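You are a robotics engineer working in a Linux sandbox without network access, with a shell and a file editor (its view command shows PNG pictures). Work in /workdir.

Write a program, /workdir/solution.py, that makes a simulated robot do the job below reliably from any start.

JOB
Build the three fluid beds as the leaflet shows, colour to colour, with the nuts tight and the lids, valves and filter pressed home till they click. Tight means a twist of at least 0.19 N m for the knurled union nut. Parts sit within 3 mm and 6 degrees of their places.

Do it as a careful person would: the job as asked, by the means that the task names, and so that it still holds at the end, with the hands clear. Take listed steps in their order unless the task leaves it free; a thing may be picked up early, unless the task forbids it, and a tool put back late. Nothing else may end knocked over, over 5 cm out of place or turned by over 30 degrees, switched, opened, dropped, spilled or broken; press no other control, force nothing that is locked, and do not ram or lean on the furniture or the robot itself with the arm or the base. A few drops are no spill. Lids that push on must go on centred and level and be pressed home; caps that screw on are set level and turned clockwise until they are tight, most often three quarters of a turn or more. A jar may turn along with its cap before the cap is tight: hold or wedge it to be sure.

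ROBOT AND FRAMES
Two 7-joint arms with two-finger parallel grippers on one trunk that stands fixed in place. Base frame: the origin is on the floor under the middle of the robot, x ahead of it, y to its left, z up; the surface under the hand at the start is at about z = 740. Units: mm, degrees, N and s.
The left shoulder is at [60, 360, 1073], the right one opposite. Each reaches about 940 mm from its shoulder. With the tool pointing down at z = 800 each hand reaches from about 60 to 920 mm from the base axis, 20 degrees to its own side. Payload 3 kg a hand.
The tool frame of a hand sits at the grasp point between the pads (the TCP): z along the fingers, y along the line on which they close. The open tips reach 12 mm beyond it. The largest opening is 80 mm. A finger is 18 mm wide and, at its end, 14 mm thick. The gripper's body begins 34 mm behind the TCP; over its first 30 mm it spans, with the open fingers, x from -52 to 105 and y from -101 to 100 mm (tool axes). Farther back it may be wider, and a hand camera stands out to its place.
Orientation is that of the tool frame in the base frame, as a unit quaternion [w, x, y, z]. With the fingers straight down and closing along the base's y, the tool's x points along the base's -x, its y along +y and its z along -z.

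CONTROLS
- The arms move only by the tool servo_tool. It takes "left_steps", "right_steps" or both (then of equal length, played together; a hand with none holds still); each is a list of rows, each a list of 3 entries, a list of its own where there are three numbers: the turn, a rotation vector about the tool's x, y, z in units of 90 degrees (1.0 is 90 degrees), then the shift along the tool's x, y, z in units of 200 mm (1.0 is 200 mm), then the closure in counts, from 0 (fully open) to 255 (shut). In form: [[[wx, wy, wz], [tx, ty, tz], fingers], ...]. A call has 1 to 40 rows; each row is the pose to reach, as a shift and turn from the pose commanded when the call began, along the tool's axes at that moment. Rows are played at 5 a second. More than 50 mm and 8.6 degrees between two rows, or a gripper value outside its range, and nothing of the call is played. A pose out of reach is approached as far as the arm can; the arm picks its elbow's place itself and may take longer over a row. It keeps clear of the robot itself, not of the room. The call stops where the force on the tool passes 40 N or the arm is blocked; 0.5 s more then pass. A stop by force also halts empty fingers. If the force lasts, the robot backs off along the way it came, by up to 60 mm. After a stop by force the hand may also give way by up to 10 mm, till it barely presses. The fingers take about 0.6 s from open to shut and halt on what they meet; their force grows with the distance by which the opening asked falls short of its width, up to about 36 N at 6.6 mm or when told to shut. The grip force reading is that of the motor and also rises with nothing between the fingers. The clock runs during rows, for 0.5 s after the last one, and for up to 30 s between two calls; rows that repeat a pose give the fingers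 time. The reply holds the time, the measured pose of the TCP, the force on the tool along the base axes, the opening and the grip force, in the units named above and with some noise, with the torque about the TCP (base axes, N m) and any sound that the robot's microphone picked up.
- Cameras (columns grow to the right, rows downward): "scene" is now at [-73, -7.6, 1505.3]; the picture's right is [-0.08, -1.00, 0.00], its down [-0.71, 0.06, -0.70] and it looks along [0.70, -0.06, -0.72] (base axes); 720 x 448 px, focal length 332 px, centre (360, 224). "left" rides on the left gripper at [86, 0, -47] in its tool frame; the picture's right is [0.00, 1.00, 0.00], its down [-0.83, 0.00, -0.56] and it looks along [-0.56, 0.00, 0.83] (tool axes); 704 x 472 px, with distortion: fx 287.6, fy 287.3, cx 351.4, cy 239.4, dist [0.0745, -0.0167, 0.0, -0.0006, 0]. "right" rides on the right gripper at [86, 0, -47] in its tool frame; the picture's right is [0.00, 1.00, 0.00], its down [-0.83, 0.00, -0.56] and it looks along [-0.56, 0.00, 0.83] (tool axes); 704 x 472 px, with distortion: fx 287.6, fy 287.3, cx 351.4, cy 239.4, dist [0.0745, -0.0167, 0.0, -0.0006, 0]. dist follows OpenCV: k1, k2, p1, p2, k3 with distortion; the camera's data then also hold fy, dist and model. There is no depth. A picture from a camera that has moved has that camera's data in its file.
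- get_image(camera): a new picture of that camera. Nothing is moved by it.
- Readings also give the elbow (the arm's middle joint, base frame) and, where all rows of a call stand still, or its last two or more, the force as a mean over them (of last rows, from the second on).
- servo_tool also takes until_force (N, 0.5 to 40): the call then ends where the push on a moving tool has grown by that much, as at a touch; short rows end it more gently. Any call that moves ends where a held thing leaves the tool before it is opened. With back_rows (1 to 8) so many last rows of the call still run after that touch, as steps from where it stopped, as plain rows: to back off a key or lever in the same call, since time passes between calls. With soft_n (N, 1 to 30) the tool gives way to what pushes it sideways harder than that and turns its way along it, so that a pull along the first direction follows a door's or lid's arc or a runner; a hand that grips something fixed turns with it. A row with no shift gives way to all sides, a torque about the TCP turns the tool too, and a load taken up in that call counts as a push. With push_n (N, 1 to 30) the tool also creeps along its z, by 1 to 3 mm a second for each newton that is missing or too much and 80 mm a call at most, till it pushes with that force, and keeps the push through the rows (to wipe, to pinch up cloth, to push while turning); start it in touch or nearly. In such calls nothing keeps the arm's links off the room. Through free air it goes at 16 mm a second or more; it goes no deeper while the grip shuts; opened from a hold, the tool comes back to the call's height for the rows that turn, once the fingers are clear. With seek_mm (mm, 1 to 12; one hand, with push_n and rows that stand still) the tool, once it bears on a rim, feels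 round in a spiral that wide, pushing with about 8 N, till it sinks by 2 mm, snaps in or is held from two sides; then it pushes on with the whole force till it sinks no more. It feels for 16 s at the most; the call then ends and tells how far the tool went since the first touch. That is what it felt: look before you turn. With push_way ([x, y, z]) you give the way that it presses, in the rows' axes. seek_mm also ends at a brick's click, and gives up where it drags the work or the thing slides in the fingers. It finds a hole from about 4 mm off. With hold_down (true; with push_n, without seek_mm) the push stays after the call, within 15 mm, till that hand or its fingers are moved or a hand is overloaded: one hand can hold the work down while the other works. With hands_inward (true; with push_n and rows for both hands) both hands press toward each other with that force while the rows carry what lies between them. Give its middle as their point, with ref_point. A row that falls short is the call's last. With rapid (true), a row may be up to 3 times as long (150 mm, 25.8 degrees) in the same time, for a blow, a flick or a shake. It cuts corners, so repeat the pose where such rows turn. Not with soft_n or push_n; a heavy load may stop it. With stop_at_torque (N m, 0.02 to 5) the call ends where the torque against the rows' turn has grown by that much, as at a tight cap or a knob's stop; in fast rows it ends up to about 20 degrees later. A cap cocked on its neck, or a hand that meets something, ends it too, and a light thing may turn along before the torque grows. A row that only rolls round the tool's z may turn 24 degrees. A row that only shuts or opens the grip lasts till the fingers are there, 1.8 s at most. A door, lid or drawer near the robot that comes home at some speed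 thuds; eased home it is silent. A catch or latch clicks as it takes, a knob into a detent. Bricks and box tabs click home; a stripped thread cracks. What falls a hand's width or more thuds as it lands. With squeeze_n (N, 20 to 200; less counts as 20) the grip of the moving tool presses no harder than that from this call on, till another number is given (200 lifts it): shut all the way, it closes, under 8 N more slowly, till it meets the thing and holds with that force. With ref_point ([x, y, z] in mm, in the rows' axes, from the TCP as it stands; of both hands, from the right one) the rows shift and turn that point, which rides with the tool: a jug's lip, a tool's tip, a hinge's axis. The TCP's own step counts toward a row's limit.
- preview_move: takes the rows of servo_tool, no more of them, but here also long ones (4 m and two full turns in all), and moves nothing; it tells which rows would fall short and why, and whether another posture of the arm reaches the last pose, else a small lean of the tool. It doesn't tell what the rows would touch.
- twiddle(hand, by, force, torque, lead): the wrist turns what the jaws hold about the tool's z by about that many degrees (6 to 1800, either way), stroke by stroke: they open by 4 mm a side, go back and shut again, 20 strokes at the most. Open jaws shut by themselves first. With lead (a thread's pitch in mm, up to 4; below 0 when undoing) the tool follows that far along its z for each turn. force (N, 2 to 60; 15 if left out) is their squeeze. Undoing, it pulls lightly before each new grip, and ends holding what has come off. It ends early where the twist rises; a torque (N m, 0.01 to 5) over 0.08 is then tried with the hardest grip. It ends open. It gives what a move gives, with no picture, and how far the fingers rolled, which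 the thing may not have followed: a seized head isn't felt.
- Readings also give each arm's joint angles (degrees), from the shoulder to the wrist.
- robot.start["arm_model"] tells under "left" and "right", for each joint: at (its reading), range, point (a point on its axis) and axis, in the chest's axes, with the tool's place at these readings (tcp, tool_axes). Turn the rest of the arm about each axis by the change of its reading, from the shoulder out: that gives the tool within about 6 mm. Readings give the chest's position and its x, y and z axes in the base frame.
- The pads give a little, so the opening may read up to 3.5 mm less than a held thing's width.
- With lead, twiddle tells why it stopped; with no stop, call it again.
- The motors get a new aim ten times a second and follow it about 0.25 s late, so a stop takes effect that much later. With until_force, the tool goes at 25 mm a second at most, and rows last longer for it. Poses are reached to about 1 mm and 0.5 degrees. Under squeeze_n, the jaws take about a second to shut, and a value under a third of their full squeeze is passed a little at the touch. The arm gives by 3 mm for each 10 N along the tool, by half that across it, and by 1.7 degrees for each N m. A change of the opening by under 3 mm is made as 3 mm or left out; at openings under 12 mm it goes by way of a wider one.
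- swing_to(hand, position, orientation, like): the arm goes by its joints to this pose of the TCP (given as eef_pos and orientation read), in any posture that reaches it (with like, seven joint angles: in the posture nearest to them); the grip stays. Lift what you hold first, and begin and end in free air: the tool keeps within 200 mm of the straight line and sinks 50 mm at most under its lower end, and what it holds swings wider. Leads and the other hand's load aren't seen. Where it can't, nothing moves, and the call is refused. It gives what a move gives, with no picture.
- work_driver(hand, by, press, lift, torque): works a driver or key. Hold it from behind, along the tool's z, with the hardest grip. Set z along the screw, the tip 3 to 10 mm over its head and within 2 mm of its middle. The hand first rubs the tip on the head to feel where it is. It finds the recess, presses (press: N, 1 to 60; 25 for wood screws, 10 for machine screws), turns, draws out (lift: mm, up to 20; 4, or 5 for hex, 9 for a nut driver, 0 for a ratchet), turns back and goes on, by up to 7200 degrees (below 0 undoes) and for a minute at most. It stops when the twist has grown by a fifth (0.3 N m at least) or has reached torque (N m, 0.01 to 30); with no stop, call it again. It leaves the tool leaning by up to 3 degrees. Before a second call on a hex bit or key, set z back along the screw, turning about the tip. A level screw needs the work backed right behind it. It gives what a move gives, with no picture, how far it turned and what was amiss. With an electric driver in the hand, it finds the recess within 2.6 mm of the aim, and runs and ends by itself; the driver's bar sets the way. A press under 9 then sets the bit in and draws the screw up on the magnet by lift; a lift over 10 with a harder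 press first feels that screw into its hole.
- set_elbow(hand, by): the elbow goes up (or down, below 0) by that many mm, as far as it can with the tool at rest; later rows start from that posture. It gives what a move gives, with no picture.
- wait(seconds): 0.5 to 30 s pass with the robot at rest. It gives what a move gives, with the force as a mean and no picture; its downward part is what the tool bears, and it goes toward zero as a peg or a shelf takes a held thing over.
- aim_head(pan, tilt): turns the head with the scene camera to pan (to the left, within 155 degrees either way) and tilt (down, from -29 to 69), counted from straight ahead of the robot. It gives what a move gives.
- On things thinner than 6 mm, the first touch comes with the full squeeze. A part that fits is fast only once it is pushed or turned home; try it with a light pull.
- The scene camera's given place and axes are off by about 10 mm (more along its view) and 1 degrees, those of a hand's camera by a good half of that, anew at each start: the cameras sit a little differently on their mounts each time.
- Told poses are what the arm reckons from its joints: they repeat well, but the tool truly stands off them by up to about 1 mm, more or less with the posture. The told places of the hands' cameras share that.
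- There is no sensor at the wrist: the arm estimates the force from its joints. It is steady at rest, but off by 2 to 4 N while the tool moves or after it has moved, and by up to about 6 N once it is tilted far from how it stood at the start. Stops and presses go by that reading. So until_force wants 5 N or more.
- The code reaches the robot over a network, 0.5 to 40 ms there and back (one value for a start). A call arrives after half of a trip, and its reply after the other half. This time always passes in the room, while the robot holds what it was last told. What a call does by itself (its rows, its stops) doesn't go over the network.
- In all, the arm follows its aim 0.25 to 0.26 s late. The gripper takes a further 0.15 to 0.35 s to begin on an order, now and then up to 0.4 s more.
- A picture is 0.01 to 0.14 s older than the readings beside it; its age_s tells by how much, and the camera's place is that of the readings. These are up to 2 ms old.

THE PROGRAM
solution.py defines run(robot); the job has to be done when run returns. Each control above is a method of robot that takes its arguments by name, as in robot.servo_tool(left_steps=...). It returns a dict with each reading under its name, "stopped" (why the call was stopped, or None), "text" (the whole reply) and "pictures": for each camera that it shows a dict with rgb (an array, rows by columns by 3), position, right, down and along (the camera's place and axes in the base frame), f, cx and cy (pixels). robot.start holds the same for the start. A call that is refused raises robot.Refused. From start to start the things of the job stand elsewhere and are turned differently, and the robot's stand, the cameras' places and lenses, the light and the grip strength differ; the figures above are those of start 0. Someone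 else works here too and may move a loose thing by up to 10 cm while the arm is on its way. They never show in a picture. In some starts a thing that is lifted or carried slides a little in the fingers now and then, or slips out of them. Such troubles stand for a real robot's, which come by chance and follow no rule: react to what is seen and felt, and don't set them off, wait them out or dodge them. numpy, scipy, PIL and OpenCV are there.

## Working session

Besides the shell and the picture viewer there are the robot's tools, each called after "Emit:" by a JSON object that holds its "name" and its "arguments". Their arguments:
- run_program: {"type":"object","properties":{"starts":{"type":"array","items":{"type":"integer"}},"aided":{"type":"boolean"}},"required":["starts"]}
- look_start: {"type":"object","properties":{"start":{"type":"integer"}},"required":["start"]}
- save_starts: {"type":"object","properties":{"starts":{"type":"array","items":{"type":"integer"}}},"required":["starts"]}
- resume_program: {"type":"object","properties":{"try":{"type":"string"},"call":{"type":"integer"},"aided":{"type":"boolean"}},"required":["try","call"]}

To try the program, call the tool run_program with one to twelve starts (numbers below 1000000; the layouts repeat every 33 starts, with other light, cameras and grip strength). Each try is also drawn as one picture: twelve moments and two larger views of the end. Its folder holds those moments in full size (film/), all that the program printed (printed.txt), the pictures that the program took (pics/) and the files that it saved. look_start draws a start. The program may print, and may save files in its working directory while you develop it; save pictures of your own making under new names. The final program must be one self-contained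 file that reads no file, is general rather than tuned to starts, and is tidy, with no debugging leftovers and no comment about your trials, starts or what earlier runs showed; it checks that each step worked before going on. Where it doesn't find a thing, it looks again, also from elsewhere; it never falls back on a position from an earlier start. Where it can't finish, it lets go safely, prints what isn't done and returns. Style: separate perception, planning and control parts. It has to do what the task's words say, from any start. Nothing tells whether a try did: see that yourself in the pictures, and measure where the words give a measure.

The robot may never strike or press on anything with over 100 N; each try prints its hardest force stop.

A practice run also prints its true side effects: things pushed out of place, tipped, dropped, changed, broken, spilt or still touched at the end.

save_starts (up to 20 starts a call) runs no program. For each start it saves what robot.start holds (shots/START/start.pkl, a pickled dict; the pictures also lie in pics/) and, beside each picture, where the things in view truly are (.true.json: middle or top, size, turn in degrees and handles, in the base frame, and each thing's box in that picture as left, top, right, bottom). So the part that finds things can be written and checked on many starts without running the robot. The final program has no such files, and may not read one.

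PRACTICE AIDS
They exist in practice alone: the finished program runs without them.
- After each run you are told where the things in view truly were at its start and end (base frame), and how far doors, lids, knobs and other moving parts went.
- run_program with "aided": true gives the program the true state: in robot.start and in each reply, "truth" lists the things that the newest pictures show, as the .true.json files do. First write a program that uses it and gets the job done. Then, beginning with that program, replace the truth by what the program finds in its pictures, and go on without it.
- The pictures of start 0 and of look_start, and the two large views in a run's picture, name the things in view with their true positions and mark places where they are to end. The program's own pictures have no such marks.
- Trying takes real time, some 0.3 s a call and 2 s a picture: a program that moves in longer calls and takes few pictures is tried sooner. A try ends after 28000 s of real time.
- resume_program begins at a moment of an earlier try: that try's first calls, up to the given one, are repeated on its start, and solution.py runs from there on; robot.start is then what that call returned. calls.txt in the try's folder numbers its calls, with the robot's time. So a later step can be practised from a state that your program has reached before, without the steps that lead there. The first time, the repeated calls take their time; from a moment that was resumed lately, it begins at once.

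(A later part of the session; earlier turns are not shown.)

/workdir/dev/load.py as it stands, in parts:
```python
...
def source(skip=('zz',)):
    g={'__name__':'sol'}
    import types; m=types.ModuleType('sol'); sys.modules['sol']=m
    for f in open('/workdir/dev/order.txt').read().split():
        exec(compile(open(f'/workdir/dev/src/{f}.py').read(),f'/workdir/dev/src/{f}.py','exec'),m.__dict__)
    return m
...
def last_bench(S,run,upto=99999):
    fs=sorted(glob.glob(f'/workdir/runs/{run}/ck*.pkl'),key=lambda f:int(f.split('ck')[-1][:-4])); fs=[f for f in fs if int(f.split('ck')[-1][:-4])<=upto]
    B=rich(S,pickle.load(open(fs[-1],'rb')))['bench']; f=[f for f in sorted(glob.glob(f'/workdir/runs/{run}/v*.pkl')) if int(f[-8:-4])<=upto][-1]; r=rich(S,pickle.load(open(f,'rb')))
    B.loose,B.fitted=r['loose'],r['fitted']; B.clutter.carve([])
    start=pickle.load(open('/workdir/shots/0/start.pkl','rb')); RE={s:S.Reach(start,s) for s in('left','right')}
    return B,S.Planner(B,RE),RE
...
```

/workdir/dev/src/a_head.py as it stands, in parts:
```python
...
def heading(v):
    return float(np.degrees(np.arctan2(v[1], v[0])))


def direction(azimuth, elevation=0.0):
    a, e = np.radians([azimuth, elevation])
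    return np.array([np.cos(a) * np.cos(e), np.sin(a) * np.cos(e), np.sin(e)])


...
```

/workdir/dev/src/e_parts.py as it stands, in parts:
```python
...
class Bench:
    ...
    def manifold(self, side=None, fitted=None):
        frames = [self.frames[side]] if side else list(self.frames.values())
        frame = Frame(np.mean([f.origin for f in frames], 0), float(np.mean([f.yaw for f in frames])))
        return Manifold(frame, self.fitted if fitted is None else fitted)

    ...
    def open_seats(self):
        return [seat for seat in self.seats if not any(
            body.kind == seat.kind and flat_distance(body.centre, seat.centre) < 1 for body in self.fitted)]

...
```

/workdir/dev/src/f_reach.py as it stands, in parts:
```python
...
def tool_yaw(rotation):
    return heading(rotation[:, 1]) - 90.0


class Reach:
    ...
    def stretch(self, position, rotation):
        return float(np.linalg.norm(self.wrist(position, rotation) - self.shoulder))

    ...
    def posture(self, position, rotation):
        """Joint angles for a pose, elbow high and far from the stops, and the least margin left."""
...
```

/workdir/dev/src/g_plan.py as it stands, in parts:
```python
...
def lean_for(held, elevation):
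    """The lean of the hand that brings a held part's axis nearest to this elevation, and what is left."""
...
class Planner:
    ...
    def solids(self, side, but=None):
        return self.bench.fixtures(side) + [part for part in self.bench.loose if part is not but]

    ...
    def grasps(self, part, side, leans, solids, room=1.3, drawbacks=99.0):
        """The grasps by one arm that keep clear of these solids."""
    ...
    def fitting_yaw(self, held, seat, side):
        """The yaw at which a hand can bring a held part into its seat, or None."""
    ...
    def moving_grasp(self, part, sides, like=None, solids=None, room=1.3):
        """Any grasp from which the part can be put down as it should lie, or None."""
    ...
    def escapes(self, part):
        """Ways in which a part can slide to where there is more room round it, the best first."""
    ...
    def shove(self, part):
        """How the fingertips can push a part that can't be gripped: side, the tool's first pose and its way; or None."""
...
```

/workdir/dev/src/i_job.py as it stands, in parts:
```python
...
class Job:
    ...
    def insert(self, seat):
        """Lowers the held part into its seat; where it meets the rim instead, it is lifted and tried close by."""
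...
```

```bash
cd /workdir; cat dev/src/g_plan.py
```

```text
# ======================================================================================
# Planning: clearance, grasps, free spots and routes
# ======================================================================================

HAND_BODY = np.vstack(
    [grid_points([-18, 0, 18], np.linspace(-102, 102, 21), [-34, -58, -83, -108]),
     grid_points([-52, -42, -32], [-16, 0, 16], [-45, -62, -80]),
     grid_points([-25, 0, 25], [-90, -68], [-115, -155])]
    + [grid_points([x], [-13, 0, 13], [z]) for x, z in
       [(35, -85), (55, -75), (73, -61), (85, -55), (97, -49), (103, -58), (109, -68), (90, -82)]]
    + [circle(np.array([0, 0, z]), radius, 12)[0] for z, radius in [(-110, 45), (-150, 50), (-200, 65), (-250, 65)]])

# The fingertips' height over the foot of a standing part, and where along a lying part they may take it.
TIP_HEIGHT = {"disc": 5.5, "ring": 4.5, "tube": 40.0, "nut": 12.0, "lid": 8.0, "valve": 25.0, "filter": 30.0}
STATIONS = {"valve": (12, 16, 8, -3, -7), "filter": (4, -4, 12, -12, 17, -20)}
# The soft ring stays round only when it is held by its wall: the opening then, and its middle's offset.
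WALL_GRIP, WALL_OFFSET = 7.0, 18.5
# The opening at which the fingertips push a part along.
FORK_OPENING = 8

# Leans of the hand: to stand a valve or the filter up, to get at an awkward part, to tip one over.
RAISING_LEAN, AWKWARD_LEANS, TIPPING_LEANS = -47.0, (0, 10, -15, 20, 30, -30, 42, -47), (-50, -45, 40, 45)

# How far from level a part may be put down and still fall back into place.
SLANT_LIMIT = {"disc": 55, "ring": 55, "tube": 15, "nut": 42, "lid": 42, "valve": 40, "filter": 40}

# A fitted tube keeps the palm off its nut, so the pads' corners take the nut from the side, just short of its axis.
PAD_CORNER, NUT_GRIP_HEIGHT = np.array([-9.0, 0.8, 12.0]), 28.0
# Pads that slip far on a tight nut are wedged off it, so its last turn is made in short, gentle strokes.
SHORT_STROKE, LAST_TURN = 13.0, 60.0

# Heights of the TCP: clear of the work, ready to begin, and parked out of the other arm's way.
CLEAR_HEIGHT, READY_HEIGHT, PARKED_HEIGHT = 970.0, 1060.0, 1330.0
# The most that a joint can turn from one waypoint to the next.
WRIST_PACE = 25.0


@lru_cache(maxsize=200)
def hand_points(opening):
    depths, *outline = np.array(FINGER_SECTIONS, float)[::-1].T
    fingers = []
    for z, side in product((12, 7, 2, -5, -14, -24), (1, -1)):
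        half, inner, outer = (np.interp(z, depths, values) for values in outline)
        fingers.append(grid_points(np.linspace(-half, half, 5), side * (opening / 2 + np.linspace(inner, outer, 4)), [z]))
    return np.vstack(fingers + [HAND_BODY])


def hand_at(position, rotation, opening):
    return hand_points(round(opening)) @ rotation.T + position


def swept(points, way, step=10.0):
    """Points all along their way."""
    shares = np.linspace(0, 1, int(np.linalg.norm(way) / step) + 2)
    return (points + shares[:, None, None] * way).reshape(-1, 3)


def clearance(points, solids, enough=20.0):
    for solid in solids:
        if not isinstance(solid, Body) or ((points - solid.centre) ** 2).sum(1).min() < (40 + enough) ** 2:
            enough = min(enough, float(solid.distance(points).min()))
    return enough


def view_pose(target, distance, yaw, lean):
    rotation = tool_rotation(yaw, lean)
    return target - rotation @ (CAMERA_PLACE + distance * CAMERA_SIGHT), rotation


def centred(held):
    """How a part sits in the tool's frame once the pads have closed on it."""
    axis = held.axis if abs(held.axis[1]) > 0.7 else unit(held.axis * [1, 0, 1])
    x, y, z = held.centre
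    return replace(held, centre=np.array([x, np.sign(y) * WALL_OFFSET * (held.kind == "ring"), z]), axis=axis)


def by_cost(grasps, like):
    """Grasps from best to worst, in favour of those turned like the given rotation."""
    return sorted(grasps, key=lambda g: g.cost - (0 if like is None else np.trace(like.T @ g.rotation) > 2.97))


def lean_for(held, elevation):
    """The lean of the hand that brings a held part's axis nearest to this elevation, and what is left."""
    leans = np.radians(np.arange(-50, 50.1, 0.25))
    heights = -held.axis[0] * np.sin(leans) - held.axis[2] * np.cos(leans)
    misses = np.abs(np.degrees(np.arcsin(np.clip(heights, -1, 1))) - elevation)
    best = np.argmin(misses + 10 * np.abs(leans))
    return float(np.degrees(leans[best])), float(misses[best])


def holding_pose(held, centre, yaw, elevation=90.0):
    """The tool's pose that puts a held part's middle at `centre`."""
    rotation = tool_rotation(yaw, lean_for(held, elevation)[0])
    return centre - rotation @ held.centre, rotation


def fitting_pose(held, seat, frame, yaw):
    """The tool's pose when it has brought a held part as far into its seat as it can."""
    position, rotation = holding_pose(held, frame.to_base(seat.centre), yaw)
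    return at_height(position, max(position[2], frame.origin[2] + RELEASE_HEIGHT.get(seat.kind, 0))), rotation


def resting_pose(held, spot, yaw, elevation):
    """The tool's pose that puts a held part on this spot of the table, or as near it as the fingers allow."""
    part = held.carried(*holding_pose(held, spot, yaw, elevation)).resting_on(spot[2])
    position, rotation = holding_pose(held, part.centre, yaw, elevation)
    return position + max(spot[2] + 1 - hand_at(position, rotation, 70)[:, 2].min(), 0) * UP, rotation


def likeliest_offset(misses, yaw):
    """Where to try next for a seat that was missed at these offsets. The camera errs most along its sight."""
    offsets = grid_points(np.arange(-5, 5.1, 0.25), np.arange(-3, 3.1, 0.25), [0])
    chance = 1 / (1 + (offsets[:, 0] / 2) ** 2 + offsets[:, 1] ** 2) ** 2
    offsets = offsets @ turn(UP, yaw).T
    for miss in misses:
        chance *= 1 - 0.8 * np.exp(-(np.linalg.norm(offsets - miss * [1, 1, 0], axis=1) / 1.05) ** 4)
    return offsets[chance.argmax()]


def resting_elevation(part):
    """How a part is to be put down. An overturned one is righted by way of its side."""
    if part.kind in STATIONS:
        return LYING_SLOPE.get(part.kind, 0.0)
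    return 90.0 if part.tilt < 135 else 0.0


def grip_lines(part):
    """Ways to take a part: yaw, place of the fingertips, width between the pads, room needed, drawback."""
    for yaw in np.arange(0, 360, 15) + (heading(part.axis) if part.tilt > 5 else 0):
        skew = abs(direction(yaw + 90) @ part.axis)
        if abs(part.axis[2]) > 0.8 or part.kind == "ring":
            along = (TIP_HEIGHT[part.kind] if part.axis[2] > 0 else 3) - part.layers[-1][1]
            tips = part.centre + along * part.axis * np.sign(part.axis[2])
            width = part.girth(along, 99) if part.axis[2] > 0 else 2 * part.radius
            if skew < 0.1 and part.kind == "ring":
                for offset in (WALL_OFFSET, -WALL_OFFSET):
                    yield yaw, tips + offset * direction(yaw + 90), WALL_GRIP, WALL_GRIP, 0.0
            elif skew < 0.1:
                yield yaw, tips, width, width, 0.0
        elif skew < 0.52:
            for rank, station in enumerate(STATIONS.get(part.kind, (0, 15) if part.kind == "tube" else (0,))):
                width = part.girth(station - 8, station + 8)
                for depth, drawback in ((min(width / 2 - 1.8, 11), 0), (3.5, 2)):
                    yield (yaw, part.centre + station * part.axis - depth * UP, width, width + 20 * skew,
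                           drawback + 0.6 * rank + 10 * skew)
        elif skew > 0.95 and part.kind in STATIONS:
            length = part.layers[-1][1] - part.layers[0][0]
            for shift in (0, 2, -2, 4, -4, 6, -6):
                yield (yaw, at_height(part.centre + shift * direction(yaw), part.foot + 2), length, length + 2,
                       2.5 + 0.3 * abs(shift) + 60 * (1 - skew))


@dataclass
class Grasp:
    side: str
    position: np.ndarray
    rotation: np.ndarray
    width: float
    opening: float
    held: Body
    cost: float


@dataclass
class Strokes:
    """How a hand turns a nut: from the first yaw to the last, again and again."""
    side: str
    axis_point: np.ndarray
    lean: float
    first: float
    last: float
    shortfall: float = 4.0
    squeeze: float = 200.0

    @property
    def middle(self):
        return (self.first + self.last) / 2

    def next(self, turn_left):
        """The stroke for a nut that has this far to go."""
        span = self.first - self.last
        if turn_left > LAST_TURN + SHORT_STROKE:
            return replace(self, last=self.first - min(turn_left - LAST_TURN, span))
        half = min(SHORT_STROKE, span - 3) / 2
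        return replace(self, first=self.middle + half, last=self.middle - half, shortfall=1.5, squeeze=29.0)

    def pose(self, yaw):
        rotation = tool_rotation(yaw, self.lean)
        return self.axis_point - self.shortfall * direction(yaw) - rotation @ PAD_CORNER, rotation

    def arc(self, start, end, shift=np.zeros(3), sink=0.0):
        shares = np.linspace(0, 1, int(np.ceil(abs(end - start) / 6)) + 1)[1:]
        poses = [self.pose(start + (end - start) * share) for share in shares]
        return [(position + shift - sink * share * UP, rotation) for (position, rotation), share in zip(poses, shares)]


class Planner:
    def __init__(self, bench, reaches):
        self.bench, self.reaches = bench, reaches
        self.shunned = {side: [] for side in reaches}

    def solids(self, side, but=None):
        return self.bench.fixtures(side) + [part for part in self.bench.loose if part is not but]

    def shun(self, side, position, rotation):
        """Keeps later plans away from a pose that the arm didn't get to."""
        self.shunned[side].append((position, rotation))

    def within_reach(self, side, position, rotation, spare=0.0):
        reach = self.reaches[side]
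        return (reach.allows(position, rotation, spare) and reach.sign * position[1] > -330
                and self.bench.wall.beyond(reach.wrist(position, rotation)) > reach.FOREARM_BULK + 25 + spare)

    def comfortable(self, side, position, rotation, margin=8.0):
        if any(flat_distance(position, place) < 25 and np.trace(rotation.T @ turned) > 2.9
               for place, turned in self.shunned[side]):
            return False
        return (self.within_reach(side, position, rotation)
                and (rotation[2, 2] < -0.9 or self.reaches[side].posture(position, rotation)[1] > margin))

    def grasps(self, part, side, leans, solids, room=1.3, drawbacks=99.0):
        """The grasps by one arm that keep clear of these solids."""
        reach, table, found = self.reaches[side], self.bench.manifold(side).table, []
        higher = [other for other in solids if other in self.bench.loose and other.centre[2] > part.centre[2]]
        if clearance(part.rim_points() + 8 * UP, higher) < -1:
            return []
        for (yaw, tips, width, span, drawback), lean in product(list(grip_lines(part)), leans):
            rotation, edge = tool_rotation(yaw, lean), 9 * np.clip(lean / 40, -1, 1)
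            position = tips - rotation @ [edge, 0, 12]
            position[2] += max(table + 1.5 - (position + rotation @ [9 * np.sign(lean), 0, 12])[2], 0)
            if drawback > drawbacks or not self.within_reach(side, position, rotation):
                continue
            held = centred(part.held_by(position, rotation))
            for gap in (6, 3):
                points = hand_at(position, rotation, span + 2 * gap)
                free = clearance(points, solids, 6.0)
                if (free > room and points[-len(HAND_BODY):, 2].min() > table + 6
                        and part.distance(points, hollow=part.kind == "ring").min() > 1
                        and clearance(swept(points[:-len(HAND_BODY)], 25 * UP), solids, 2.0) > 1):
                    cost = (drawback + 0.05 * abs(lean) + 0.01 * abs(reach.roll(position, yaw) + 20)
                            + 0.1 * max(reach.stretch(position, rotation) - 690, 0)
                            - 0.7 * free - 0.3 * gap - 0.004 * reach.sign * position[1])
                    found.append(Grasp(side, position, rotation, width, span + 2 * gap, held, cost))
        return found

    def fitting_yaw(self, held, seat, side):
        """The yaw at which a hand can bring a held part into its seat, or None."""
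        frame = self.bench.frames[side]
        centre = frame.to_base(seat.centre)
        solids = [s for s in self.solids(side) if not (isinstance(s, Body) and flat_distance(s.centre, centre) < 5)]
        for room, yaw in product((8, 3), (0, -20, 20, -45, 45, -70, -90)):
            yaw = frame.yaw + self.reaches[side].sign * yaw
            position, rotation = fitting_pose(held, seat, frame, yaw)
            if (clearance(hand_at(position, rotation, 2 * held.radius + 12), solids) > room
                    and self.comfortable(side, position, rotation)):
                return yaw
        return None

    def fitting_grasp(self, part, seat, sides, like=None, solids=None, margin=14.0):
        """A grasp from which the part can go straight into its seat, or None."""
        lean = 0.0 if part.tilt < 20 else RAISING_LEAN
        if lean and part.kind not in STATIONS:
            return None
        grasps = [grasp for side in sides for grasp in
                  self.grasps(part, side, [lean], solids or self.solids(side, part), drawbacks=0.5)]
        for grasp in by_cost(grasps, like):
            if (lean_for(grasp.held, 90)[1] < 1
                    and self.comfortable(grasp.side, grasp.position, grasp.rotation, margin if like is None else 8)
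                    and self.fitting_yaw(grasp.held, seat, grasp.side) is not None):
                return grasp
        return None

    def moving_grasp(self, part, sides, like=None, solids=None, room=1.3):
        """Any grasp from which the part can be put down as it should lie, or None."""
        elevation = resting_elevation(part)
        leans = TIPPING_LEANS if abs(90 - part.tilt - elevation) > 50 else AWKWARD_LEANS
        grasps = [grasp for side in sides
                  for grasp in self.grasps(part, side, leans, solids or self.solids(side, part), room)]
        for limit, grasp in product((12, SLANT_LIMIT[part.kind]), by_cost(grasps, like)):
            if (lean_for(grasp.held, elevation)[1] < limit
                    and self.comfortable(grasp.side, grasp.position, grasp.rotation)):
                return grasp
        return None

    def escapes(self, part):
        """Ways in which a part can slide to where there is more room round it, the best first."""
        solids, yaw = self.solids(None, part), self.bench.manifold().frame.yaw
        points = part.rim_points() + 4 * UP
        squeeze, ways = min(clearance(points, solids), 0) - 1.5, []
        for azimuth, length in product(range(0, 360, 15), (25, 45, 70, 100, 135)):
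            way = length * direction(yaw + azimuth)
            around = circle(part.centre + way, part.radius + 24, 16)[0]
            if clearance(swept(points, way), solids) > squeeze:
                cramped = np.mean(np.min([solid.distance(around) for solid in solids], 0) < 1)
                ways.append((600 * cramped + length, way))
        return [way for _, way in sorted(ways, key=lambda option: option[0])]

    def shove(self, part):
        """How the fingertips can push a part that can't be gripped: side, the tool's first pose and its way; or None."""
        for way in self.escapes(part):
            behind = at_height(part.centre, part.foot + 3) - (part.extent(-unit(way)) + 3) * unit(way)
            sides = sorted(self.reaches, key=lambda side: -self.reaches[side].sign * behind[1])
            for lean, spin, side in product((0, 20, -20, 40, -40), (0, 180, 90, -90), sides):
                rotation = tool_rotation(heading(way) + spin, lean)
                tips = hand_at(np.zeros(3), rotation, FORK_OPENING)
                tips = tips[tips[:, 2] < tips[:, 2].min() + part.top - part.foot]
                position = behind - (tips @ unit(way)).max() * unit(way) - tips[:, 2].min() * UP
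                hand = hand_at(position, rotation, FORK_OPENING)
                if (all(self.within_reach(side, position + share * way, rotation) for share in (0, 1))
                        and all(clearance(swept(hand, move), self.solids(side, part), 2.0) > 1.3 for move in (30 * UP, way))
                        and self.comfortable(side, position, rotation)):
                    return side, position, rotation, way
        return None

    def free_spots(self, side):
        """Places on the table with room all round, away from the work; first those before the manifold."""
        bench = self.bench
        near = bench.frames[side].to_base([-190, 130 * self.reaches[side].sign, 0])
        spots = Map(bench.low, bench.high, 20.0).points.reshape(-1, 3) + bench.manifold(side).table * UP
        room = np.min([solid.distance(spots + 5 * UP) for solid in self.solids(side)], 0)
        edge = bench.clutter.to_edge[bench.clutter.patch.index(spots)]
        cost = np.linalg.norm(spots - near, axis=1) - 3 * np.minimum(room, 80)
        good = (room > 45) & (edge > 90) & (bench.manifold().plate.beyond(spots) > 100)
        return spots[good][np.argsort(cost[good])]

    def resting_place(self, held, elevation, side):
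        """The spot and yaw at which a hand can put a part down so that it is easy to take up again for fitting."""
        solids = self.solids(side)
        seats = [seat for seat in self.bench.open_seats() if (seat.kind, seat.colour) == (held.kind, held.colour)]
        kinds = list(HEIGHTS)
        lasting = self.bench.fixtures(side, self.bench.seats) + [
            part for part in self.bench.loose if kinds.index(part.kind) >= kinds.index(held.kind)]
        offset = heading(holding_pose(held, UP, 0, elevation)[1] @ held.axis) if elevation < 45 else 0
        for spot, course in product(self.free_spots(side)[:150], (0, -30, 30, -60, -90)):
            yaw = course * self.reaches[side].sign - offset
            pose = resting_pose(held, spot, yaw, elevation)
            if not self.within_reach(side, *pose, 25) or clearance(hand_at(*pose, 70), solids) < 8:
                continue
            part = held.carried(*pose).resting_on(spot[2])
            upright = elevation > 45 or held.kind in STATIONS
            if self.comfortable(side, *pose) and (
                    self.fitting_grasp(part, seats[0], self.reaches, solids=lasting, margin=18) if upright
                    else self.moving_grasp(part, self.reaches, solids=solids)):
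                return spot, yaw
        raise Trouble(f"there is no free place for the {held}")

    def blocker(self, part):
        """The loose part that is most in the way of taking this one, or None."""
        grasp = self.moving_grasp(part, self.reaches, solids=self.bench.fixtures(None))
        if grasp is None:
            return None
        points = np.vstack([hand_at(grasp.position, grasp.rotation, grasp.opening), part.rim_points() + 8 * UP])
        return self.nearest_loose(points, but=part)

    def nearest_loose(self, points, but=None):
        others = [part for part in self.bench.loose if part is not but and clearance(points, [part]) < 5]
        return min(others, key=lambda part: clearance(points, [part]), default=None)

    def hemmed_in(self):
        """A loose part that no hand could take once the beds stand, or None."""
        beds = [seat for seat in self.bench.seats if seat.kind != "filter"]
        return next((part for part in self.bench.loose
                     if not self.moving_grasp(part, self.reaches, solids=self.bench.fixtures(None, beds), room=4)), None)

    def nut_strokes(self, nut, loose):
        """The longest strokes with which a hand can turn this nut among these loose parts."""
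        options = []
        for side, lean in product(self.reaches, (50, 38)):
            frame = self.bench.frames[side]
            plan = Strokes(side, frame.to_base(at_height(nut.centre, NUT_GRIP_HEIGHT)), lean, frame.yaw, frame.yaw)
            solids = self.bench.fixtures(side, [body for body in self.bench.fitted if body is not nut]) + loose

            def possible(yaw):
                return clearance(hand_at(*plan.pose(yaw), 68), solids) > 4 and self.comfortable(side, *plan.pose(yaw))

            if possible(frame.yaw):
                for step in (8, 4, 2, 1, 0.5):
                    while plan.first - frame.yaw < 32 and possible(plan.first + step):
                        plan.first += step
                    while frame.yaw - plan.last < 32 and possible(plan.last - step):
                        plan.last -= step
            options.append(plan)
        return max(options, key=lambda plan: min(plan.first - plan.last, 30)
                   + 0.01 * self.reaches[plan.side].sign * plan.axis_point[1])

    def nut_blocker(self, nut):
        plan = self.nut_strokes(nut, [])
        yaw = self.bench.frames[plan.side].yaw
        part = self.nearest_loose(np.vstack([hand_at(*pose, 68) for pose in plan.arc(yaw + 14, yaw - 8)]))
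        if part is None:
            raise Trouble("no hand can get at a nut")
        return part

    def tamping_pose(self, part, opening, side):
        """The tool's pose with its fingertips on a part's top, one of them on its high side."""
        solids = [s for s in self.solids(side) if not (isinstance(s, Body) and flat_distance(s.centre, part.centre) < 9)]
        across = heading(part.axis) + 90 if part.tilt > 4 else 0.0
        for lean, spin in product((0, 15, 25), (0, 180, 30, -30, 150, -150, 60, -60, 90, -90)):
            rotation = tool_rotation(across + spin, lean)
            position = at_height(part.centre, part.top) - rotation @ (PAD_CORNER if lean else [0, 0, 12])
            if clearance(hand_at(position - 5 * UP, rotation, opening), solids) > 4 and self.comfortable(side, position, rotation):
                return position, rotation
        raise Trouble(f"the {part} can't be pressed")

    def overlook(self, side, target, distance, yaw, lean):
        """A pose, as near to the wish as may be, from which the hand's camera looks down on a point."""
        solids = self.solids(side)
        for more, extra, spin in product((0, 15, -15, 30, -30, 45, -55), (0, 50, 110), (0, 45, -45, 90, -90, 180)):
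            position, rotation = view_pose(target, distance + extra, yaw + spin, np.clip(lean + more, -50, 50))
            if self.comfortable(side, position, rotation) and clearance(hand_at(position, rotation, 80), solids) > 15:
                return position, rotation
        raise Trouble("a place on the table can't be looked at")

    def hazard(self, side, points):
        """How bad it would be if a part fell at these places: on other things, into a socket or off the table."""
        bench, patch = self.bench, Map(self.bench.low, self.bench.high, 10.0)
        ground = patch.points + (bench.manifold(side).table + 5) * UP
        x, y, _ = np.moveaxis(bench.frames[side].from_base(ground), -1, 0)
        hazard = (3 * ramp(np.min([solid.distance(ground) for solid in self.solids(side)], 0), 40, 20)
                  + 12 * ramp(np.min([np.hypot(x, y - socket) for socket in SOCKET_Y], 0), 70, 40)
                  + 4 * ramp(bench.clutter.to_edge[bench.clutter.patch.index(ground)], 180, 80))
        return hazard[patch.index(points)]

    def courses(self, side, start, goal, laden):
        """Ways across the table, the best first: straight, or by a corner at which the hand turns, upright if far."""
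        (p0, r0), (p1, r1) = start, goal
        if laden:
            p0, p1 = (at_height(end, min(p0[2], p1[2])) for end in (p0, p1))
        middle = (p0 + p1) / 2
        corners = Map(np.minimum(p0, p1) - 180, np.maximum(p0, p1) + 200, 45.0).points.reshape(-1, 3)
        corners = np.vstack([middle, corners + middle[2] * UP])
        ends, shares = np.array([p0, p1])[:, None], np.linspace(0.02, 0.98, 25)[:, None, None, None]
        hazard = self.hazard(side, ends + shares * (corners - ends)).mean(0) if laden else 0
        cost = (np.linalg.norm(corners - ends, axis=2) * (1 + hazard)).sum(0)
        cost[0] -= 60
        yaws = tool_yaw(r0), tool_yaw(r1)
        turning = [r0] + [tool_rotation(yaw) for yaw in yaws if abs(wrap(yaws[1] - yaws[0])) > 50] + [r1]
        for index in np.argsort(cost)[:90]:
            yield [(p0, r0)] + [(corners[index], rotation) for rotation in turning if index] + [(p1, r1)]

    def raised(self, side, poses, cloud):
        """The poses, lifted as far as things in the way of these points of the tool demand, or None."""
        solids, reach, heights, lift = self.solids(side), self.reaches[side], [], 0
        for position, rotation in poses:
            room = min(12.0, 1 + 0.2 * min(flat_distance(position, poses[end][0]) for end in (0, -1)))
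            points = cloud @ rotation.T + position
            lift = max(lift - 16, TABLE_Z + 14 - points[:, 2].min(), 0)
            while clearance(points + lift * UP, solids) < room or clearance(points + (lift - 10) * UP, solids) <= 0:
                lift += 8
                if lift > 200:
                    return None
            heights.append(position[2] + lift)
        apart = np.abs(np.subtract.outer(range(len(poses)), range(len(poses))))
        heights = (heights - 14 * np.maximum(apart - 1, 0)).max(1)
        poses = [(at_height(position, z), rotation) for (position, rotation), z in zip(poses, heights)]
        return poses if all(reach.allows(*pose, -5) for pose in poses) else None

    def route(self, side, joints, start, goal, opening, held):
        """Waypoints to a pose that keep the hand off all things, the forearm off the wall, the joints off their stops."""
        reach = self.reaches[side]
        cloud = np.vstack([hand_points(round(opening))] + ([held.rim_points()] if held else []))
        for stops in self.courses(side, start, goal, held is not None):
            poses = [pose for leg in zip(stops, stops[1:]) for pose in reach.between(*leg, 12 if held else 17, 3.9)]
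            if all(reach.allows(*pose, -40) for pose in poses) and (poses := self.raised(side, stops[:1] + poses, cloud)):
                waypoints = poses[:-1:2] + [poses[-1], goal]
                angles, forearm = reach.track(joints, [start] + waypoints)
                to_wall, to_stops = self.bench.wall.beyond(forearm).min(1), reach.margin(angles)
                if (to_wall.min() > min(reach.FOREARM_BULK, to_wall[0] - 1) and to_stops.min() > min(2, to_stops[0] - 1)
                        and np.abs(np.diff(angles, axis=0)).max() < WRIST_PACE):
                    return waypoints
        raise Trouble(f"there is no free way for the {side} hand")
```

```bash
cd /workdir/dev; cp -r src bak/src_ctx7; cat load.py; cat x_drop.py; cat src/a_head.py | sed -n 1,146p
```

```text
import pickle, glob, sys, time, numpy as np, cv2
np.set_printoptions(precision=2,suppress=True,linewidth=170)
def source(skip=('zz',)):
    g={'__name__':'sol'}
    import types; m=types.ModuleType('sol'); sys.modules['sol']=m
    for f in open('/workdir/dev/order.txt').read().split():
        exec(compile(open(f'/workdir/dev/src/{f}.py').read(),f'/workdir/dev/src/{f}.py','exec'),m.__dict__)
    return m
def rec(n):
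    return pickle.load(open(glob.glob(f'/workdir/runs/01[2-4]_start{n}/rec.pkl')[0],'rb'))
def views(S,R):
    cal={r['side']:r for r in R if r['tag']=='calib'}
    V=[S.View(r['pic'],cal[r['side']]['mount'],r['tool']) for r in R if r['tag'] in('cal','survey')]
    fr=S.Frame((cal['left']['frame'][0]+cal['right']['frame'][0])/2,(cal['left']['frame'][1]+cal['right']['frame'][1])/2)
    T={}
    for r in R:
        for t in r.get('truth') or []: T[(t['name'],tuple(np.round(np.array(t['centre'])/4)))]=t
    return V,fr,list(T.values())
def crop(S,v,bodies,at=None,half=45,out=300,screens=()):
    at=bodies[0].centre if at is None else at
    c=v.project(at); r=half*288/np.linalg.norm(at-v.place)*1.1; k=out/2/r
    A=np.array([[k,0,out/2-k*c[0]],[0,k,out/2-k*c[1]]]); im=cv2.warpAffine(v.rgb,A,(out,out),flags=cv2.INTER_CUBIC)
    for b in bodies:
        P=b.outline(v.place,3)[0]; P=P[S.unhidden(v,P,list(screens))] if screens else P
        for p in v.project(P)@A[:,:2].T+A[:,2]: cv2.circle(im,(int(round(p[0])),int(round(p[1]))),0,(0,255,255),-1)
    return im[::-1,::-1]
def sheet(ims,cols):
    ims=list(ims)+[ims[0]*0]*(-len(ims)%cols)
    cv2.imwrite('/tmp/m.png',np.vstack([np.hstack(ims[i:i+cols]) for i in range(0,len(ims),cols)])[...,::-1])
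def rich(S,x,memo=None):
    memo={} if memo is None else memo
    if isinstance(x,dict) and '__c' in x:
        if id(x) not in memo: o=memo[id(x)]=object.__new__(getattr(S,x['__c'])); o.__dict__.update({k:rich(S,v,memo) for k,v in x.items() if k!='__c'})
        return memo[id(x)]
    if isinstance(x,dict): return {k:rich(S,v,memo) for k,v in x.items()}
    if isinstance(x,list): return [rich(S,v,memo) for v in x]
    return x
def shots(S,pat,*tags):
    for f in sorted(glob.glob(f'/workdir/runs/{pat}/v*.pkl')):
        r=rich(S,pickle.load(open(f,'rb')))
        if tags and r['tag'] not in tags: continue
        r['pic']['rgb']=cv2.imdecode(r['pic']['rgb'],1); r['view']=S.View(r['pic'],r['mount'],r['tool']); r['file']=f[14:]
        yield r
NAME={'disc':'porous disc','ring':'sealing ring','tube':'powder tube','nut':'knurled union nut','lid':'dust lid','valve':'needle valve','filter':'air filter'}
def true_of(r,b):
    c=[t for t in r['truth'] if t['name']==NAME[b.kind]]
    return min(c,key=lambda t:np.linalg.norm(b.centre-t['centre'])) if c else None
def first_bench(S,run):
    """Bench from a run's first recorded pictures after the survey (or rebuilt from its survey)."""
    fs=sorted(glob.glob(f'/workdir/runs/{run}/ck*.pkl'),key=lambda f:int(f.split('ck')[-1][:-4]))
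    B=rich(S,pickle.load(open(fs[0],'rb')))['bench']; r=next(shots(S,run,'take'))
    B.loose,B.fitted,B.lost=r["loose"],[],[]; B.clutter.carve([]); B.wall=B.clutter.wall(B.manifold().frame); return B
def last_bench(S,run,upto=99999):
    fs=sorted(glob.glob(f'/workdir/runs/{run}/ck*.pkl'),key=lambda f:int(f.split('ck')[-1][:-4])); fs=[f for f in fs if int(f.split('ck')[-1][:-4])<=upto]
    B=rich(S,pickle.load(open(fs[-1],'rb')))['bench']; f=[f for f in sorted(glob.glob(f'/workdir/runs/{run}/v*.pkl')) if int(f[-8:-4])<=upto][-1]; r=rich(S,pickle.load(open(f,'rb')))
    B.loose,B.fitted=r['loose'],r['fitted']; B.clutter.carve([])
    start=pickle.load(open('/workdir/shots/0/start.pkl','rb')); RE={s:S.Reach(start,s) for s in('left','right')}
    return B,S.Planner(B,RE),RE
def survey_of(S,run):
    R=list(shots(S,run,'survey')); st=rich(S,pickle.load(open(sorted(glob.glob(f'/workdir/runs/{run}/ck*.pkl'))[0],'rb')))
    for r in R: r['view'].remount(st['arms'][r['side']]['mount'])
    T={(t['name'],tuple(np.round(np.array(t['centre'])/6))):t for r in R for t in r['truth'] if t['name'] in NAME.values()}
    return [r['view'] for r in R],st['bench'],list(T.values())

# practice only: lets go of carried parts by chance, to try the recovery
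_rng=np.random.default_rng()
_go=Job.go
def _go2(self,p,R):
    arm=self.arm
    if self.held and _rng.random()<0.5:
        w=self.planner.route(arm.side,arm.joints,arm.pose,(p,R),arm.width,self.held); k=_rng.integers(1,len(w)+1)
        poses=[(arm.aim,arm.aim_rotation)]
        for x in w[:k+2]: poses+=arm.reach.between(poses[-1],x,40,8)
        poses=poses[1:]
        if len(poses)>12: arm.follow(poses[:-12],pace=45); poses=poses[-12:]
        arm._play([(*q,0 if i<len(poses)-3 else min(80,arm.width+22)) for i,q in enumerate(poses)])
        arm.shift(0*UP,rest=3); arm.shift(12*UP); arm.jaws(0)
        _L('DROP',_show(self.held.carried(*arm.pose)),k,len(w)); _D.tries=0
        raise Trouble('test drop: the held thing left the tool')
    _go(self,p,R)
Job.go=_go2
def _persist(self,step,*a):
    _D.tries=0
    while _D.tries<4:
        try:
            place=self.arm.position; self.use(self.arm.side); self.empty_hand(); self.find_missing(place); step(*a); _ckpt(self); return
        except Trouble as t: _D.tries+=4 if "can't find" in str(t) else 1; why=t
    _L('WRITEOFF',why); b=self.bench
    if a:
        s=a[0]; ks=list(HEIGHTS)
        b.seats=[x for x in b.seats if not (x is s or (ks.index(s.kind)<3 and flat_distance(x.centre,s.centre)<1 and ks.index(x.kind)>ks.index(s.kind)))]
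    for k in list(b.missing()): b.seats.remove([x for x in b.open_seats() if (x.kind,x.colour)==k][-1])
Job.persist=_persist
Job.slack_nuts=lambda j:[]
"""Builds the three fluid beds of the leaflet with a two-armed robot.

The file has five parts: the kit's measures, perception (pictures to poses), planning (reach,
clearance, grasps, free spots), control (arm and jaws) and the job itself.
Units are mm, degrees and N; poses are in the base frame unless a name says otherwise.
"""
import re
from collections import Counter
from contextlib import suppress
from dataclasses import dataclass, field, replace
from functools import lru_cache, partial
from itertools import permutations, product

import cv2
import numpy as np
from scipy.ndimage import binary_opening, distance_transform_edt, gaussian_filter1d, maximum_filter
from scipy.spatial.transform import Rotation

# ======================================================================================
# The kit
# ======================================================================================

TABLE_Z = 740.0
BED_COLOURS = ("purple", "green", "orange")

# Manifold frame: origin on the plate's top under the middle socket, x away from the labels.
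PLATE_X, PLATE_Y, PLATE_HEIGHT = (-84.2, 40.2), (-179.8, 140.0), 28.0
SOCKET_Y = (95.0, 0.0, -95.0)
SOCKET_HEIGHT, COLLAR_RADIUS = 23.4, 35.9
VALVE_HOLES = [np.array([-64.0, y, 0.0]) for y in SOCKET_Y]
FILTER_HOLE = np.array([-34.0, -158.0, 0.0])
HOLES = [(hole, 4.6) for hole in VALVE_HOLES] + [(FILTER_HOLE, 6.1)]

# The wooden valve rack; its frame lies in the middle of its top.
RACK_X, RACK_Y, RACK_HEIGHT = (-26.5, 26.5), (-103.0, 103.0), 18.0
RACK_HOLE_Y = (77.5, 27.5, -22.5, -77.5)

# Every part is a stack of hollow cylinders along its axis, which points up when it is fitted:
# (from, to, inner radius, outer radius, colour). "own" stands for the colour of its bed.
SHAPES = {
    "disc": [(-5, 5, 0, 22.3, "cream")],
    "ring": [(-4, 4, 17.2, 22.4, "black")],
    "tube": [(-31, -27.5, 17, 22.4, "white"), (-27.5, -9, 17, 20.05, "white"),
             (-9, 17.5, 17, 20.05, "own"), (17.5, 31, 17, 20.05, "white")],
    "nut": [(-9.5, 6, 25.8, 29.5, "grey"), (6, 9.5, 20.7, 29.5, "grey")],
    "lid": [(-7.5, 3.5, 20.3, 23.5, "own"), (3.5, 7.5, 0, 23.5, "own")],
    "valve": [(-17.7, -8.7, 0, 4.1, "brass"), (-8.7, 2.6, 0, 7.2, "brass"),
              (2.6, 6, 0, 2.5, "brass"), (6, 18, 0, 8.6, "red")],
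    "filter": [(-27.7, -18, 0, 5.8, "blue"), (-18, -10, 0, 12.8, "blue"), (-10, 8, 0, 12.2, "white"),
               (8, 14.8, 0, 12.8, "blue"), (14.8, 27.7, 0, 3.2, "blue")],
    "socket": [(-SOCKET_HEIGHT, 0, 22.9, 25.6, "grey")],
}
BEVELS = {"disc": 1.2, "ring": 1.3, "tube": 0.6, "nut": 0.6, "lid": 1.1, "valve": 0.6}
KEY_COLOUR = {"disc": "cream", "ring": "black", "tube": "own", "nut": "grey", "lid": "own",
              "valve": "red", "filter": "blue"}
STUB_LENGTH = 9.3
LYING_SLOPE = {"valve": 6.5, "tube": -2.4}

# The leaflet's steps in their order. For each part, the height of its middle over the plate when it
# is home, and when it first meets the mouth that takes it.
HEIGHTS = {"disc": (8.0, 28.4), "ring": (17.0, 27.4), "tube": (52.0, 54.4), "nut": (23.7, 92.5),
           "lid": (79.5, 90.5), "valve": (9.3, 17.7), "filter": (18.8, 27.7)}
NUT_PITCH, NUT_TRAVEL = 3.0, 9.0
# The hand can't follow these parts all the way: it lets them go with its TCP at this height over the plate.
RELEASE_HEIGHT = {"disc": 36.2, "ring": 36.2, "nut": 52.0}

UP = np.array([0.0, 0.0, 1.0])


class Trouble(Exception):
    """A step did not work; it may be tried again."""


def unit(v):
    v = np.asarray(v, float)
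    return v / np.maximum(np.linalg.norm(v, axis=-1, keepdims=True), 1e-9)


def turn(axis, degrees):
    return Rotation.from_rotvec(unit(axis) * np.radians(degrees)).as_matrix()


def heading(v):
    return float(np.degrees(np.arctan2(v[1], v[0])))


def direction(azimuth, elevation=0.0):
    a, e = np.radians([azimuth, elevation])
    return np.array([np.cos(a) * np.cos(e), np.sin(a) * np.cos(e), np.sin(e)])


def wrap(degrees):
    return (degrees + 180.0) % 360.0 - 180.0


def angle_between(a, b):
    return float(np.degrees(np.arccos(np.clip(np.dot(a, b), -1, 1))))


def flat_distance(a, b):
    return float(np.hypot(a[0] - b[0], a[1] - b[1]))


def at_height(point, z):
    return np.array([point[0], point[1], z], float)


def grid_points(xs, ys, zs):
    return np.array(list(product(xs, ys, zs)), float)


def corner_distance(a, b):
    """Signed distance to a solid, from the distances beyond two of its faces that meet squarely."""
    return np.hypot(np.maximum(a, 0), np.maximum(b, 0)) + np.minimum(np.maximum(a, b), 0)


@dataclass
class Frame:
    """A level frame, such as the manifold's."""
    origin: np.ndarray
    yaw: float

    def to_base(self, points):
        return np.asarray(points, float) @ turn(UP, self.yaw).T + self.origin

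    def from_base(self, points):
        return (np.asarray(points, float) - self.origin) @ turn(UP, self.yaw)


@dataclass(eq=False)
class Block:
    """A box on the table, with its frame on its top."""
    frame: Frame
    x: tuple
    y: tuple

    def beyond(self, points):
        """How far points lie outside it, seen from above."""
        local = self.frame.from_base(points)
        dx, dy = (np.abs(local[..., i] - np.mean(ends)) - np.ptp(ends) / 2
                  for i, ends in enumerate((self.x, self.y)))
        return corner_distance(dx, dy)

    def distance(self, points):
        return corner_distance(self.beyond(points), points[..., 2] - self.frame.origin[2])
```

```bash
cd /workdir/dev; sed -i "s/B.loose,B.fitted=r\['loose'\],r\['fitted'\]; B.clutter.carve/B.loose,B.fitted,B.lost=r['loose'],r['fitted'],[]; B.clutter.carve/" load.py
cat > t_shove.py <<'E'
from load import *
S=source(); B,P,RE=last_bench(S,sys.argv[1],int(sys.argv[2]))
print(B.manifold().frame, B.rack.frame)
for p in B.loose:
    g=P.moving_grasp(p,RE)
    if g and len(sys.argv)<4: continue
    t=time.time(); e=P.escapes(p); t1=time.time()-t; s=P.shove(p)
    print(p,p.centre,'tilt %.0f h %.0f'%(p.tilt,S.heading(p.axis)),'grasp',bool(g),'escapes',len(e),e[:2],'%.1f s'%t1)
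    print('   ',s and (s[0],s[1],round(S.tool_yaw(s[2])),round(np.degrees(np.arcsin(-s[2][2,0]))),s[3]),'%.1f s'%(time.time()-t))
E
timeout 400 python t_shove.py 027_start9 936
```

```text
Frame(origin=array([677.23,  34.38, 768.7 ]), yaw=-0.06362249373318501) Frame(origin=array([794.73, -48.62, 758.7 ]), yaw=0.436377506266815)
filter [752.6  -41.63 754.06] tilt 88 h 56 grasp False escapes 20 [array([  0.15, 135.  ,   0.  ]), array([  -0.15, -135.  ,    0.  ])] 0.1 s
    ('right', array([752.54, -95.07, 755.57]), -180, 0, array([ 0.03, 25.  ,  0.  ])) 0.4 s
valve [ 645.17 -570.76  748.2 ] tilt 78 h 85 grasp False escapes 120 [array([ 21.64, -12.52,   0.  ]), array([ -0.05, -45.  ,   0.  ])] 0.2 s
    None 7.0 s
```

```bash
cd /workdir/dev; cat t_held.py | head -30; cat lg.sh; ./lg.sh 027_start9 700 790 | cut -c1-190 | head -60
```

```text
from load import *
S=source(); ims=[]
for r in shots(S,sys.argv[1],'line_up'):
    v=r['view']; p,R,w=r['tool']; b=r['held'].carried(p,R)
    f,cl,ms=S.fit_body([v],b,[],(10,10,10),(8,5,3,2,2)); sh=np.mean((cl>0)&(ms<1))
    h=f.held_by(p,R); m=S.colour_match(v,f,[])
    print(r['file'],str(b).ljust(12),'d',h.centre-r['held'].centre,'ax',np.degrees(h.axis-r['held'].axis),'share %.2f'%sh,m,'w',w)
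    ims.append(crop(S,v,[f],half=42,out=400))
sheet(ims[:12],4)
#!/bin/bash
# lg.sh RUN from to [all] : condensed log
awk -v a=$2 -v b=$3 '$1>=a && $1<=b' /workdir/runs/$1/log.txt | { if [ -z "$4" ]; then grep -vE '^ *[0-9]+ +[0-9]+ +\. (servo|swing) .*\] *$'; else cat; fi; } | sed 's/ q \[[^]]*\]//; s/  */ /g; s/stopped in //; s/the force on the tool changed by as much as was asked.*/touch/; s/; the commanded pose.*//; s/\[ /[/g; s/ \]/]/g' | cut -d' ' -f1-2,4- | cut -c1-${W:-150}
 702 . servo r 9 until_f [605.6 130.3 797.7] F [-1.4 0.1 -2.5] Mz 0.42 w 16.8 STOP row 7 (right hand): touch
 705 . servo r 4 [605.9 130.7 792.8] F [-2.4 -0.9 10.4] Mz 0.23 w 16.8 heard: snap
 714 check valve [-64. 95. 9.3] t0 h0
 714 inspect valve [-64. 95. 9.3] t0 h0
 716 look inspect
 716 seen valve [614. 130.3 778.8] t2 h-133 rise 0.4 
 716 CKPT 12 0
 716 find_missing [612. 129.4 874.7]
 716 fit valve [-64. 0. 9.3] t0 h0
 716 set_aside valve [781. -211.9 749.4] t87 h176
 716 take valve [781. -211.9 749.4] t87 h176 
 719 look take
 719 measure valve [781. -211.9 749.4] t87 h176 right
 719 -> valve [780.7 -211.6 749.3] t84 h176 
 722 look take
 722 measure valve [780.7 -211.6 749.3] t84 h176 right
 722 -> valve [781.4 -211.9 749.3] t84 h176 
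 722 grip valve [781.4 -211.9 749.3] t84 h176 
 730 held valve [-12. -0. 6.] t96 h0 right yaw -4 lean 0 open 29
 730 put_down 6.5
 736 take valve [476.9 -4.8 749.4] t83 h30 
 742 look take
 742 measure valve [476.9 -4.8 749.4] t83 h30 right
 742 -> valve [478.4 -6.7 749.3] t84 h28 
 742 TROUBLE the valve can't be taken as planned
 742 find_missing [524.4 22.7 866.1]
 742 fit valve [-64. 0. 9.3] t0 h0
 742 take valve [478.4 -6.7 749.3] t84 h28 
 752 look take
 752 measure valve [478.4 -6.7 749.3] t84 h28 left
 752 -> valve [477.2 -8.1 748.3] t84 h28 
 752 TROUBLE the valve can't be taken as planned
 752 find_missing [527.1 18.2 865.8]
 752 fit valve [-64. 0. 9.3] t0 h0
 752 set_aside valve [477.2 -8.1 748.3] t84 h28
 752 take valve [477.2 -8.1 748.3] t84 h28 
 762 look take
 762 measure valve [477.2 -8.1 748.3] t84 h28 right
 762 -> valve [478.5 -6.2 749.3] t84 h28 
 765 look take
 765 measure valve [478.5 -6.2 749.3] t84 h28 right
 765 -> valve [478.6 -6.3 749.3] t84 h28 
 765 grip valve [478.6 -6.3 749.3] t84 h28 
 771 held valve [11.5 0. 6.8] t97 h-180 right yaw 28 lean 0 open 29
 771 put_down 6.5
 775 DROP valve [477. -5.3 784.3] t83 h30 3 3
 775 TROUBLE test drop: the held thing left the tool
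 776 find_missing [487. 0.4 791.1]
 779 look find_missing
 781 look find_missing
 781 fit valve [-64. 0. 9.3] t0 h0
 781 take valve [476.6 -6.4 749.5] t84 h29 
```

```bash
cd /workdir/dev; cat src/f_reach.py; cat > /tmp/t.py <<'E'
import sys; sys.path.insert(0,'/workdir/dev')
from load import *
S=source(); B,P,RE=last_bench(S,'027_start9',742)
p=[p for p in B.loose if p.kind=='valve' and abs(p.centre[0]-477)<5][0]
seat=[s for s in B.open_seats() if s.kind=='valve'][0]
for c,h in (((476.9,-4.8,749.4),30),((478.4,-6.7,749.3),28),((477.2,-8.1,748.3),28)):
    p.centre=np.array(c); p.axis=S.direction(h,6.5)
    for side in RE:
        G=P.grasps(p,side,[-47],P.solids(side,p),drawbacks=.5)
        for g in G:
            if S.lean_for(g.held,90)[1]<1: print(c,side,round(S.tool_yaw(g.rotation)),RE[side].posture(g.position,g.rotation),P.fitting_yaw(g.held,seat,side),RE[side].stretch(g.position,g.rotation))
E
timeout 200 python /tmp/t.py
```

```text
# ======================================================================================
# Planning: reach
# ======================================================================================

TOOL_DOWN = np.diag([-1.0, 1.0, -1.0])


def tool_rotation(yaw=0.0, lean=0.0):
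    """Fingers down and closing level. A positive lean lowers the camera's side of the hand."""
    return turn(UP, yaw) @ turn([0, 1, 0], -lean) @ TOOL_DOWN


def tool_yaw(rotation):
    return heading(rotation[:, 1]) - 90.0


class Reach:
    """One arm's kinematics."""

    WRIST_BEHIND, WRIST_ASIDE, FOREARM_BULK = 207.0, 88.0, 150.0
    STRETCH = (300.0, 712.0)
    ROLL = (-192.0, 80.0)

    def __init__(self, start, side):
        model, chest = start["arm_model"][side], np.array(start["chest position"], float)
        self.sign = 1.0 if side == "left" else -1.0
        self.rest = np.array(model["at"], float)
        self.low, self.high = np.array(model["range"], float).T
        self.points, self.axes = np.array(model["point"]) + chest, unit(model["axis"])
        self.tcp, self.tool = np.array(model["tcp"]) + chest, np.array(model["tool_axes"]).T
        self.shoulder = self.points[0]

    def roll(self, position, yaw):
        """About the last joint's angle at this yaw."""
        return wrap(self.sign * (yaw - heading(position - self.shoulder)) + 45.0) - 45.0

    def unwound_yaw(self, position, rotation):
        """The yaw, counted so that a steady change of it never passes the last joint's stop."""
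        return heading(position - self.shoulder) + self.sign * self.roll(position, tool_yaw(rotation))

    def wrist(self, position, rotation):
        """About where the forearm ends."""
        along = rotation[:, 2]
        arm = position - self.WRIST_BEHIND * along - self.shoulder
        return self.shoulder + arm - self.WRIST_ASIDE * unit(arm - along * (arm @ along))

    def stretch(self, position, rotation):
        return float(np.linalg.norm(self.wrist(position, rotation) - self.shoulder))

    def allows(self, position, rotation, spare=0.0):
        return (self.STRETCH[0] + spare < self.stretch(position, rotation) < self.STRETCH[1] - spare
                and self.ROLL[0] + spare / 2 < self.roll(position, tool_yaw(rotation)) < self.ROLL[1] - spare / 2)

    def between(self, start, end, pace, spin):
        """Poses from `start` on to `end`, at most `pace` mm and `spin` degrees apart."""
        (p0, r0), (p1, r1) = start, end
        yaw0, yaw1 = self.unwound_yaw(p0, r0), self.unwound_yaw(p1, r1)
        lean0 = turn(UP, -yaw0) @ r0
        change = Rotation.from_matrix(turn(UP, -yaw1) @ r1 @ lean0.T).as_rotvec()
        angle = np.hypot(yaw1 - yaw0, np.degrees(np.linalg.norm(change)))
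        count = max(1, int(np.ceil(max(np.linalg.norm(p1 - p0) / pace, angle / spin))))
        return [(p0 + (p1 - p0) * s,
                 turn(UP, yaw0 + (yaw1 - yaw0) * s) @ Rotation.from_rotvec(change * s).as_matrix() @ lean0)
                for s in np.arange(1, count + 1) / count]

    def forward(self, joints):
        steps = Rotation.from_rotvec(self.axes * np.radians(joints - self.rest)[:, None]).as_matrix()
        rotation, shift = np.eye(3), np.zeros(3)
        points, axes = np.zeros((7, 3)), np.zeros((7, 3))
        for i in range(7):
            points[i], axes[i] = rotation @ self.points[i] + shift, rotation @ self.axes[i]
            rotation = rotation @ steps[i]
            shift = points[i] - rotation @ self.points[i]
        return rotation @ self.tcp + shift, rotation @ self.tool, points, axes

    def _step(self, joints, position, rotation):
        """The least motion of the joints toward a pose, the Jacobian, and how far off the pose is."""
        tcp, tool, points, axes = self.forward(joints)
        error = np.r_[position - tcp, 200 * Rotation.from_matrix(rotation @ tool.T).as_rotvec()]
        jacobian = np.vstack([np.cross(axes, tcp - points).T, 200 * axes.T])
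        step = np.degrees(jacobian.T @ np.linalg.solve(jacobian @ jacobian.T + 100 * np.eye(6), error))
        return step, jacobian, np.linalg.norm(error)

    def track(self, joints, poses):
        """The joints' angles and the forearm's two ends while the arm follows these poses."""
        angles = []
        for pose in poses:
            joints = joints + self._step(joints, *pose)[0]
            angles.append(joints)
        return np.array(angles), np.array([self.forward(joints)[2][[3, 5]] for joints in angles])

    def margin(self, joints):
        """How far the joints are from the nearest stop."""
        return np.minimum(joints - self.low, self.high - joints).min(-1)

    def has_drifted(self, joints):
        """Whether the elbow or the wrist has strayed far from the best posture."""
        position, rotation, points, _ = self.forward(joints)
        best = self.posture(position, rotation)[0]
        return np.linalg.norm(points[3] - self.forward(best)[2][3]) > 90 or abs(joints[4] - best[4]) > 60

    def posture(self, position, rotation):
        """Joint angles for a pose, elbow high and far from the stops, and the least margin left."""
        joints = np.array([-self.sign * heading(position - self.shoulder), 30, 0, 100, 0, 45,
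                           self.roll(position, tool_yaw(rotation))])
        for remaining in range(70, 0, -1):
            step, jacobian, error = self._step(joints, position, rotation)
            if remaining > 5:
                wish = 30 * (np.exp((self.low - joints) / 20) - np.exp((joints - self.high) / 20))
                wish[[2, 4]] -= 0.1 * joints[[2, 4]]
                free = np.linalg.svd(jacobian)[2][-1]
                step += free * np.clip(free @ wish, -6, 6)
            joints += step * min(1.0, 15 / max(np.abs(step).max(), 1e-9))
        return joints, (self.margin(joints) if error < 2 else -90.0)


(476.9, -4.8, 749.4) left 30 (array([ 13.47,  47.44,  16.92, 102.26,  29.64,  62.75,  36.9 ]), np.float64(51.55938412823899)) -0.08196025333426299 565.1487513379137
(476.9, -4.8, 749.4) left 30 (array([ 13.47,  47.44,  16.92, 102.26,  29.64,  62.75,  36.9 ]), np.float64(51.55938412823899)) -0.08196025333426299 565.1487513379137
(476.9, -4.8, 749.4) right 30 (array([36.32, 59.11,  2.28, 73.81,  4.14, 93.73,  6.83]), np.float64(39.89452766530297)) -0.04528473413210704 660.0531696430938
(476.9, -4.8, 749.4) right 30 (array([36.32, 59.11,  2.28, 73.81,  4.14, 93.73,  6.83]), np.float64(39.89452766530297)) -0.04528473413210704 660.0531696430938
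(478.4, -6.7, 749.3) left 28 (array([ 14.43,  48.18,  16.25, 100.46,  28.62,  64.45,  36.49]), np.float64(50.818014268733485)) -0.08196025333426299 572.3270520169299
(478.4, -6.7, 749.3) left 28 (array([ 14.43,  48.18,  16.25, 100.46,  28.62,  64.45,  36.49]), np.float64(50.818014268733485)) -0.08196025333426299 572.3270520169299
```

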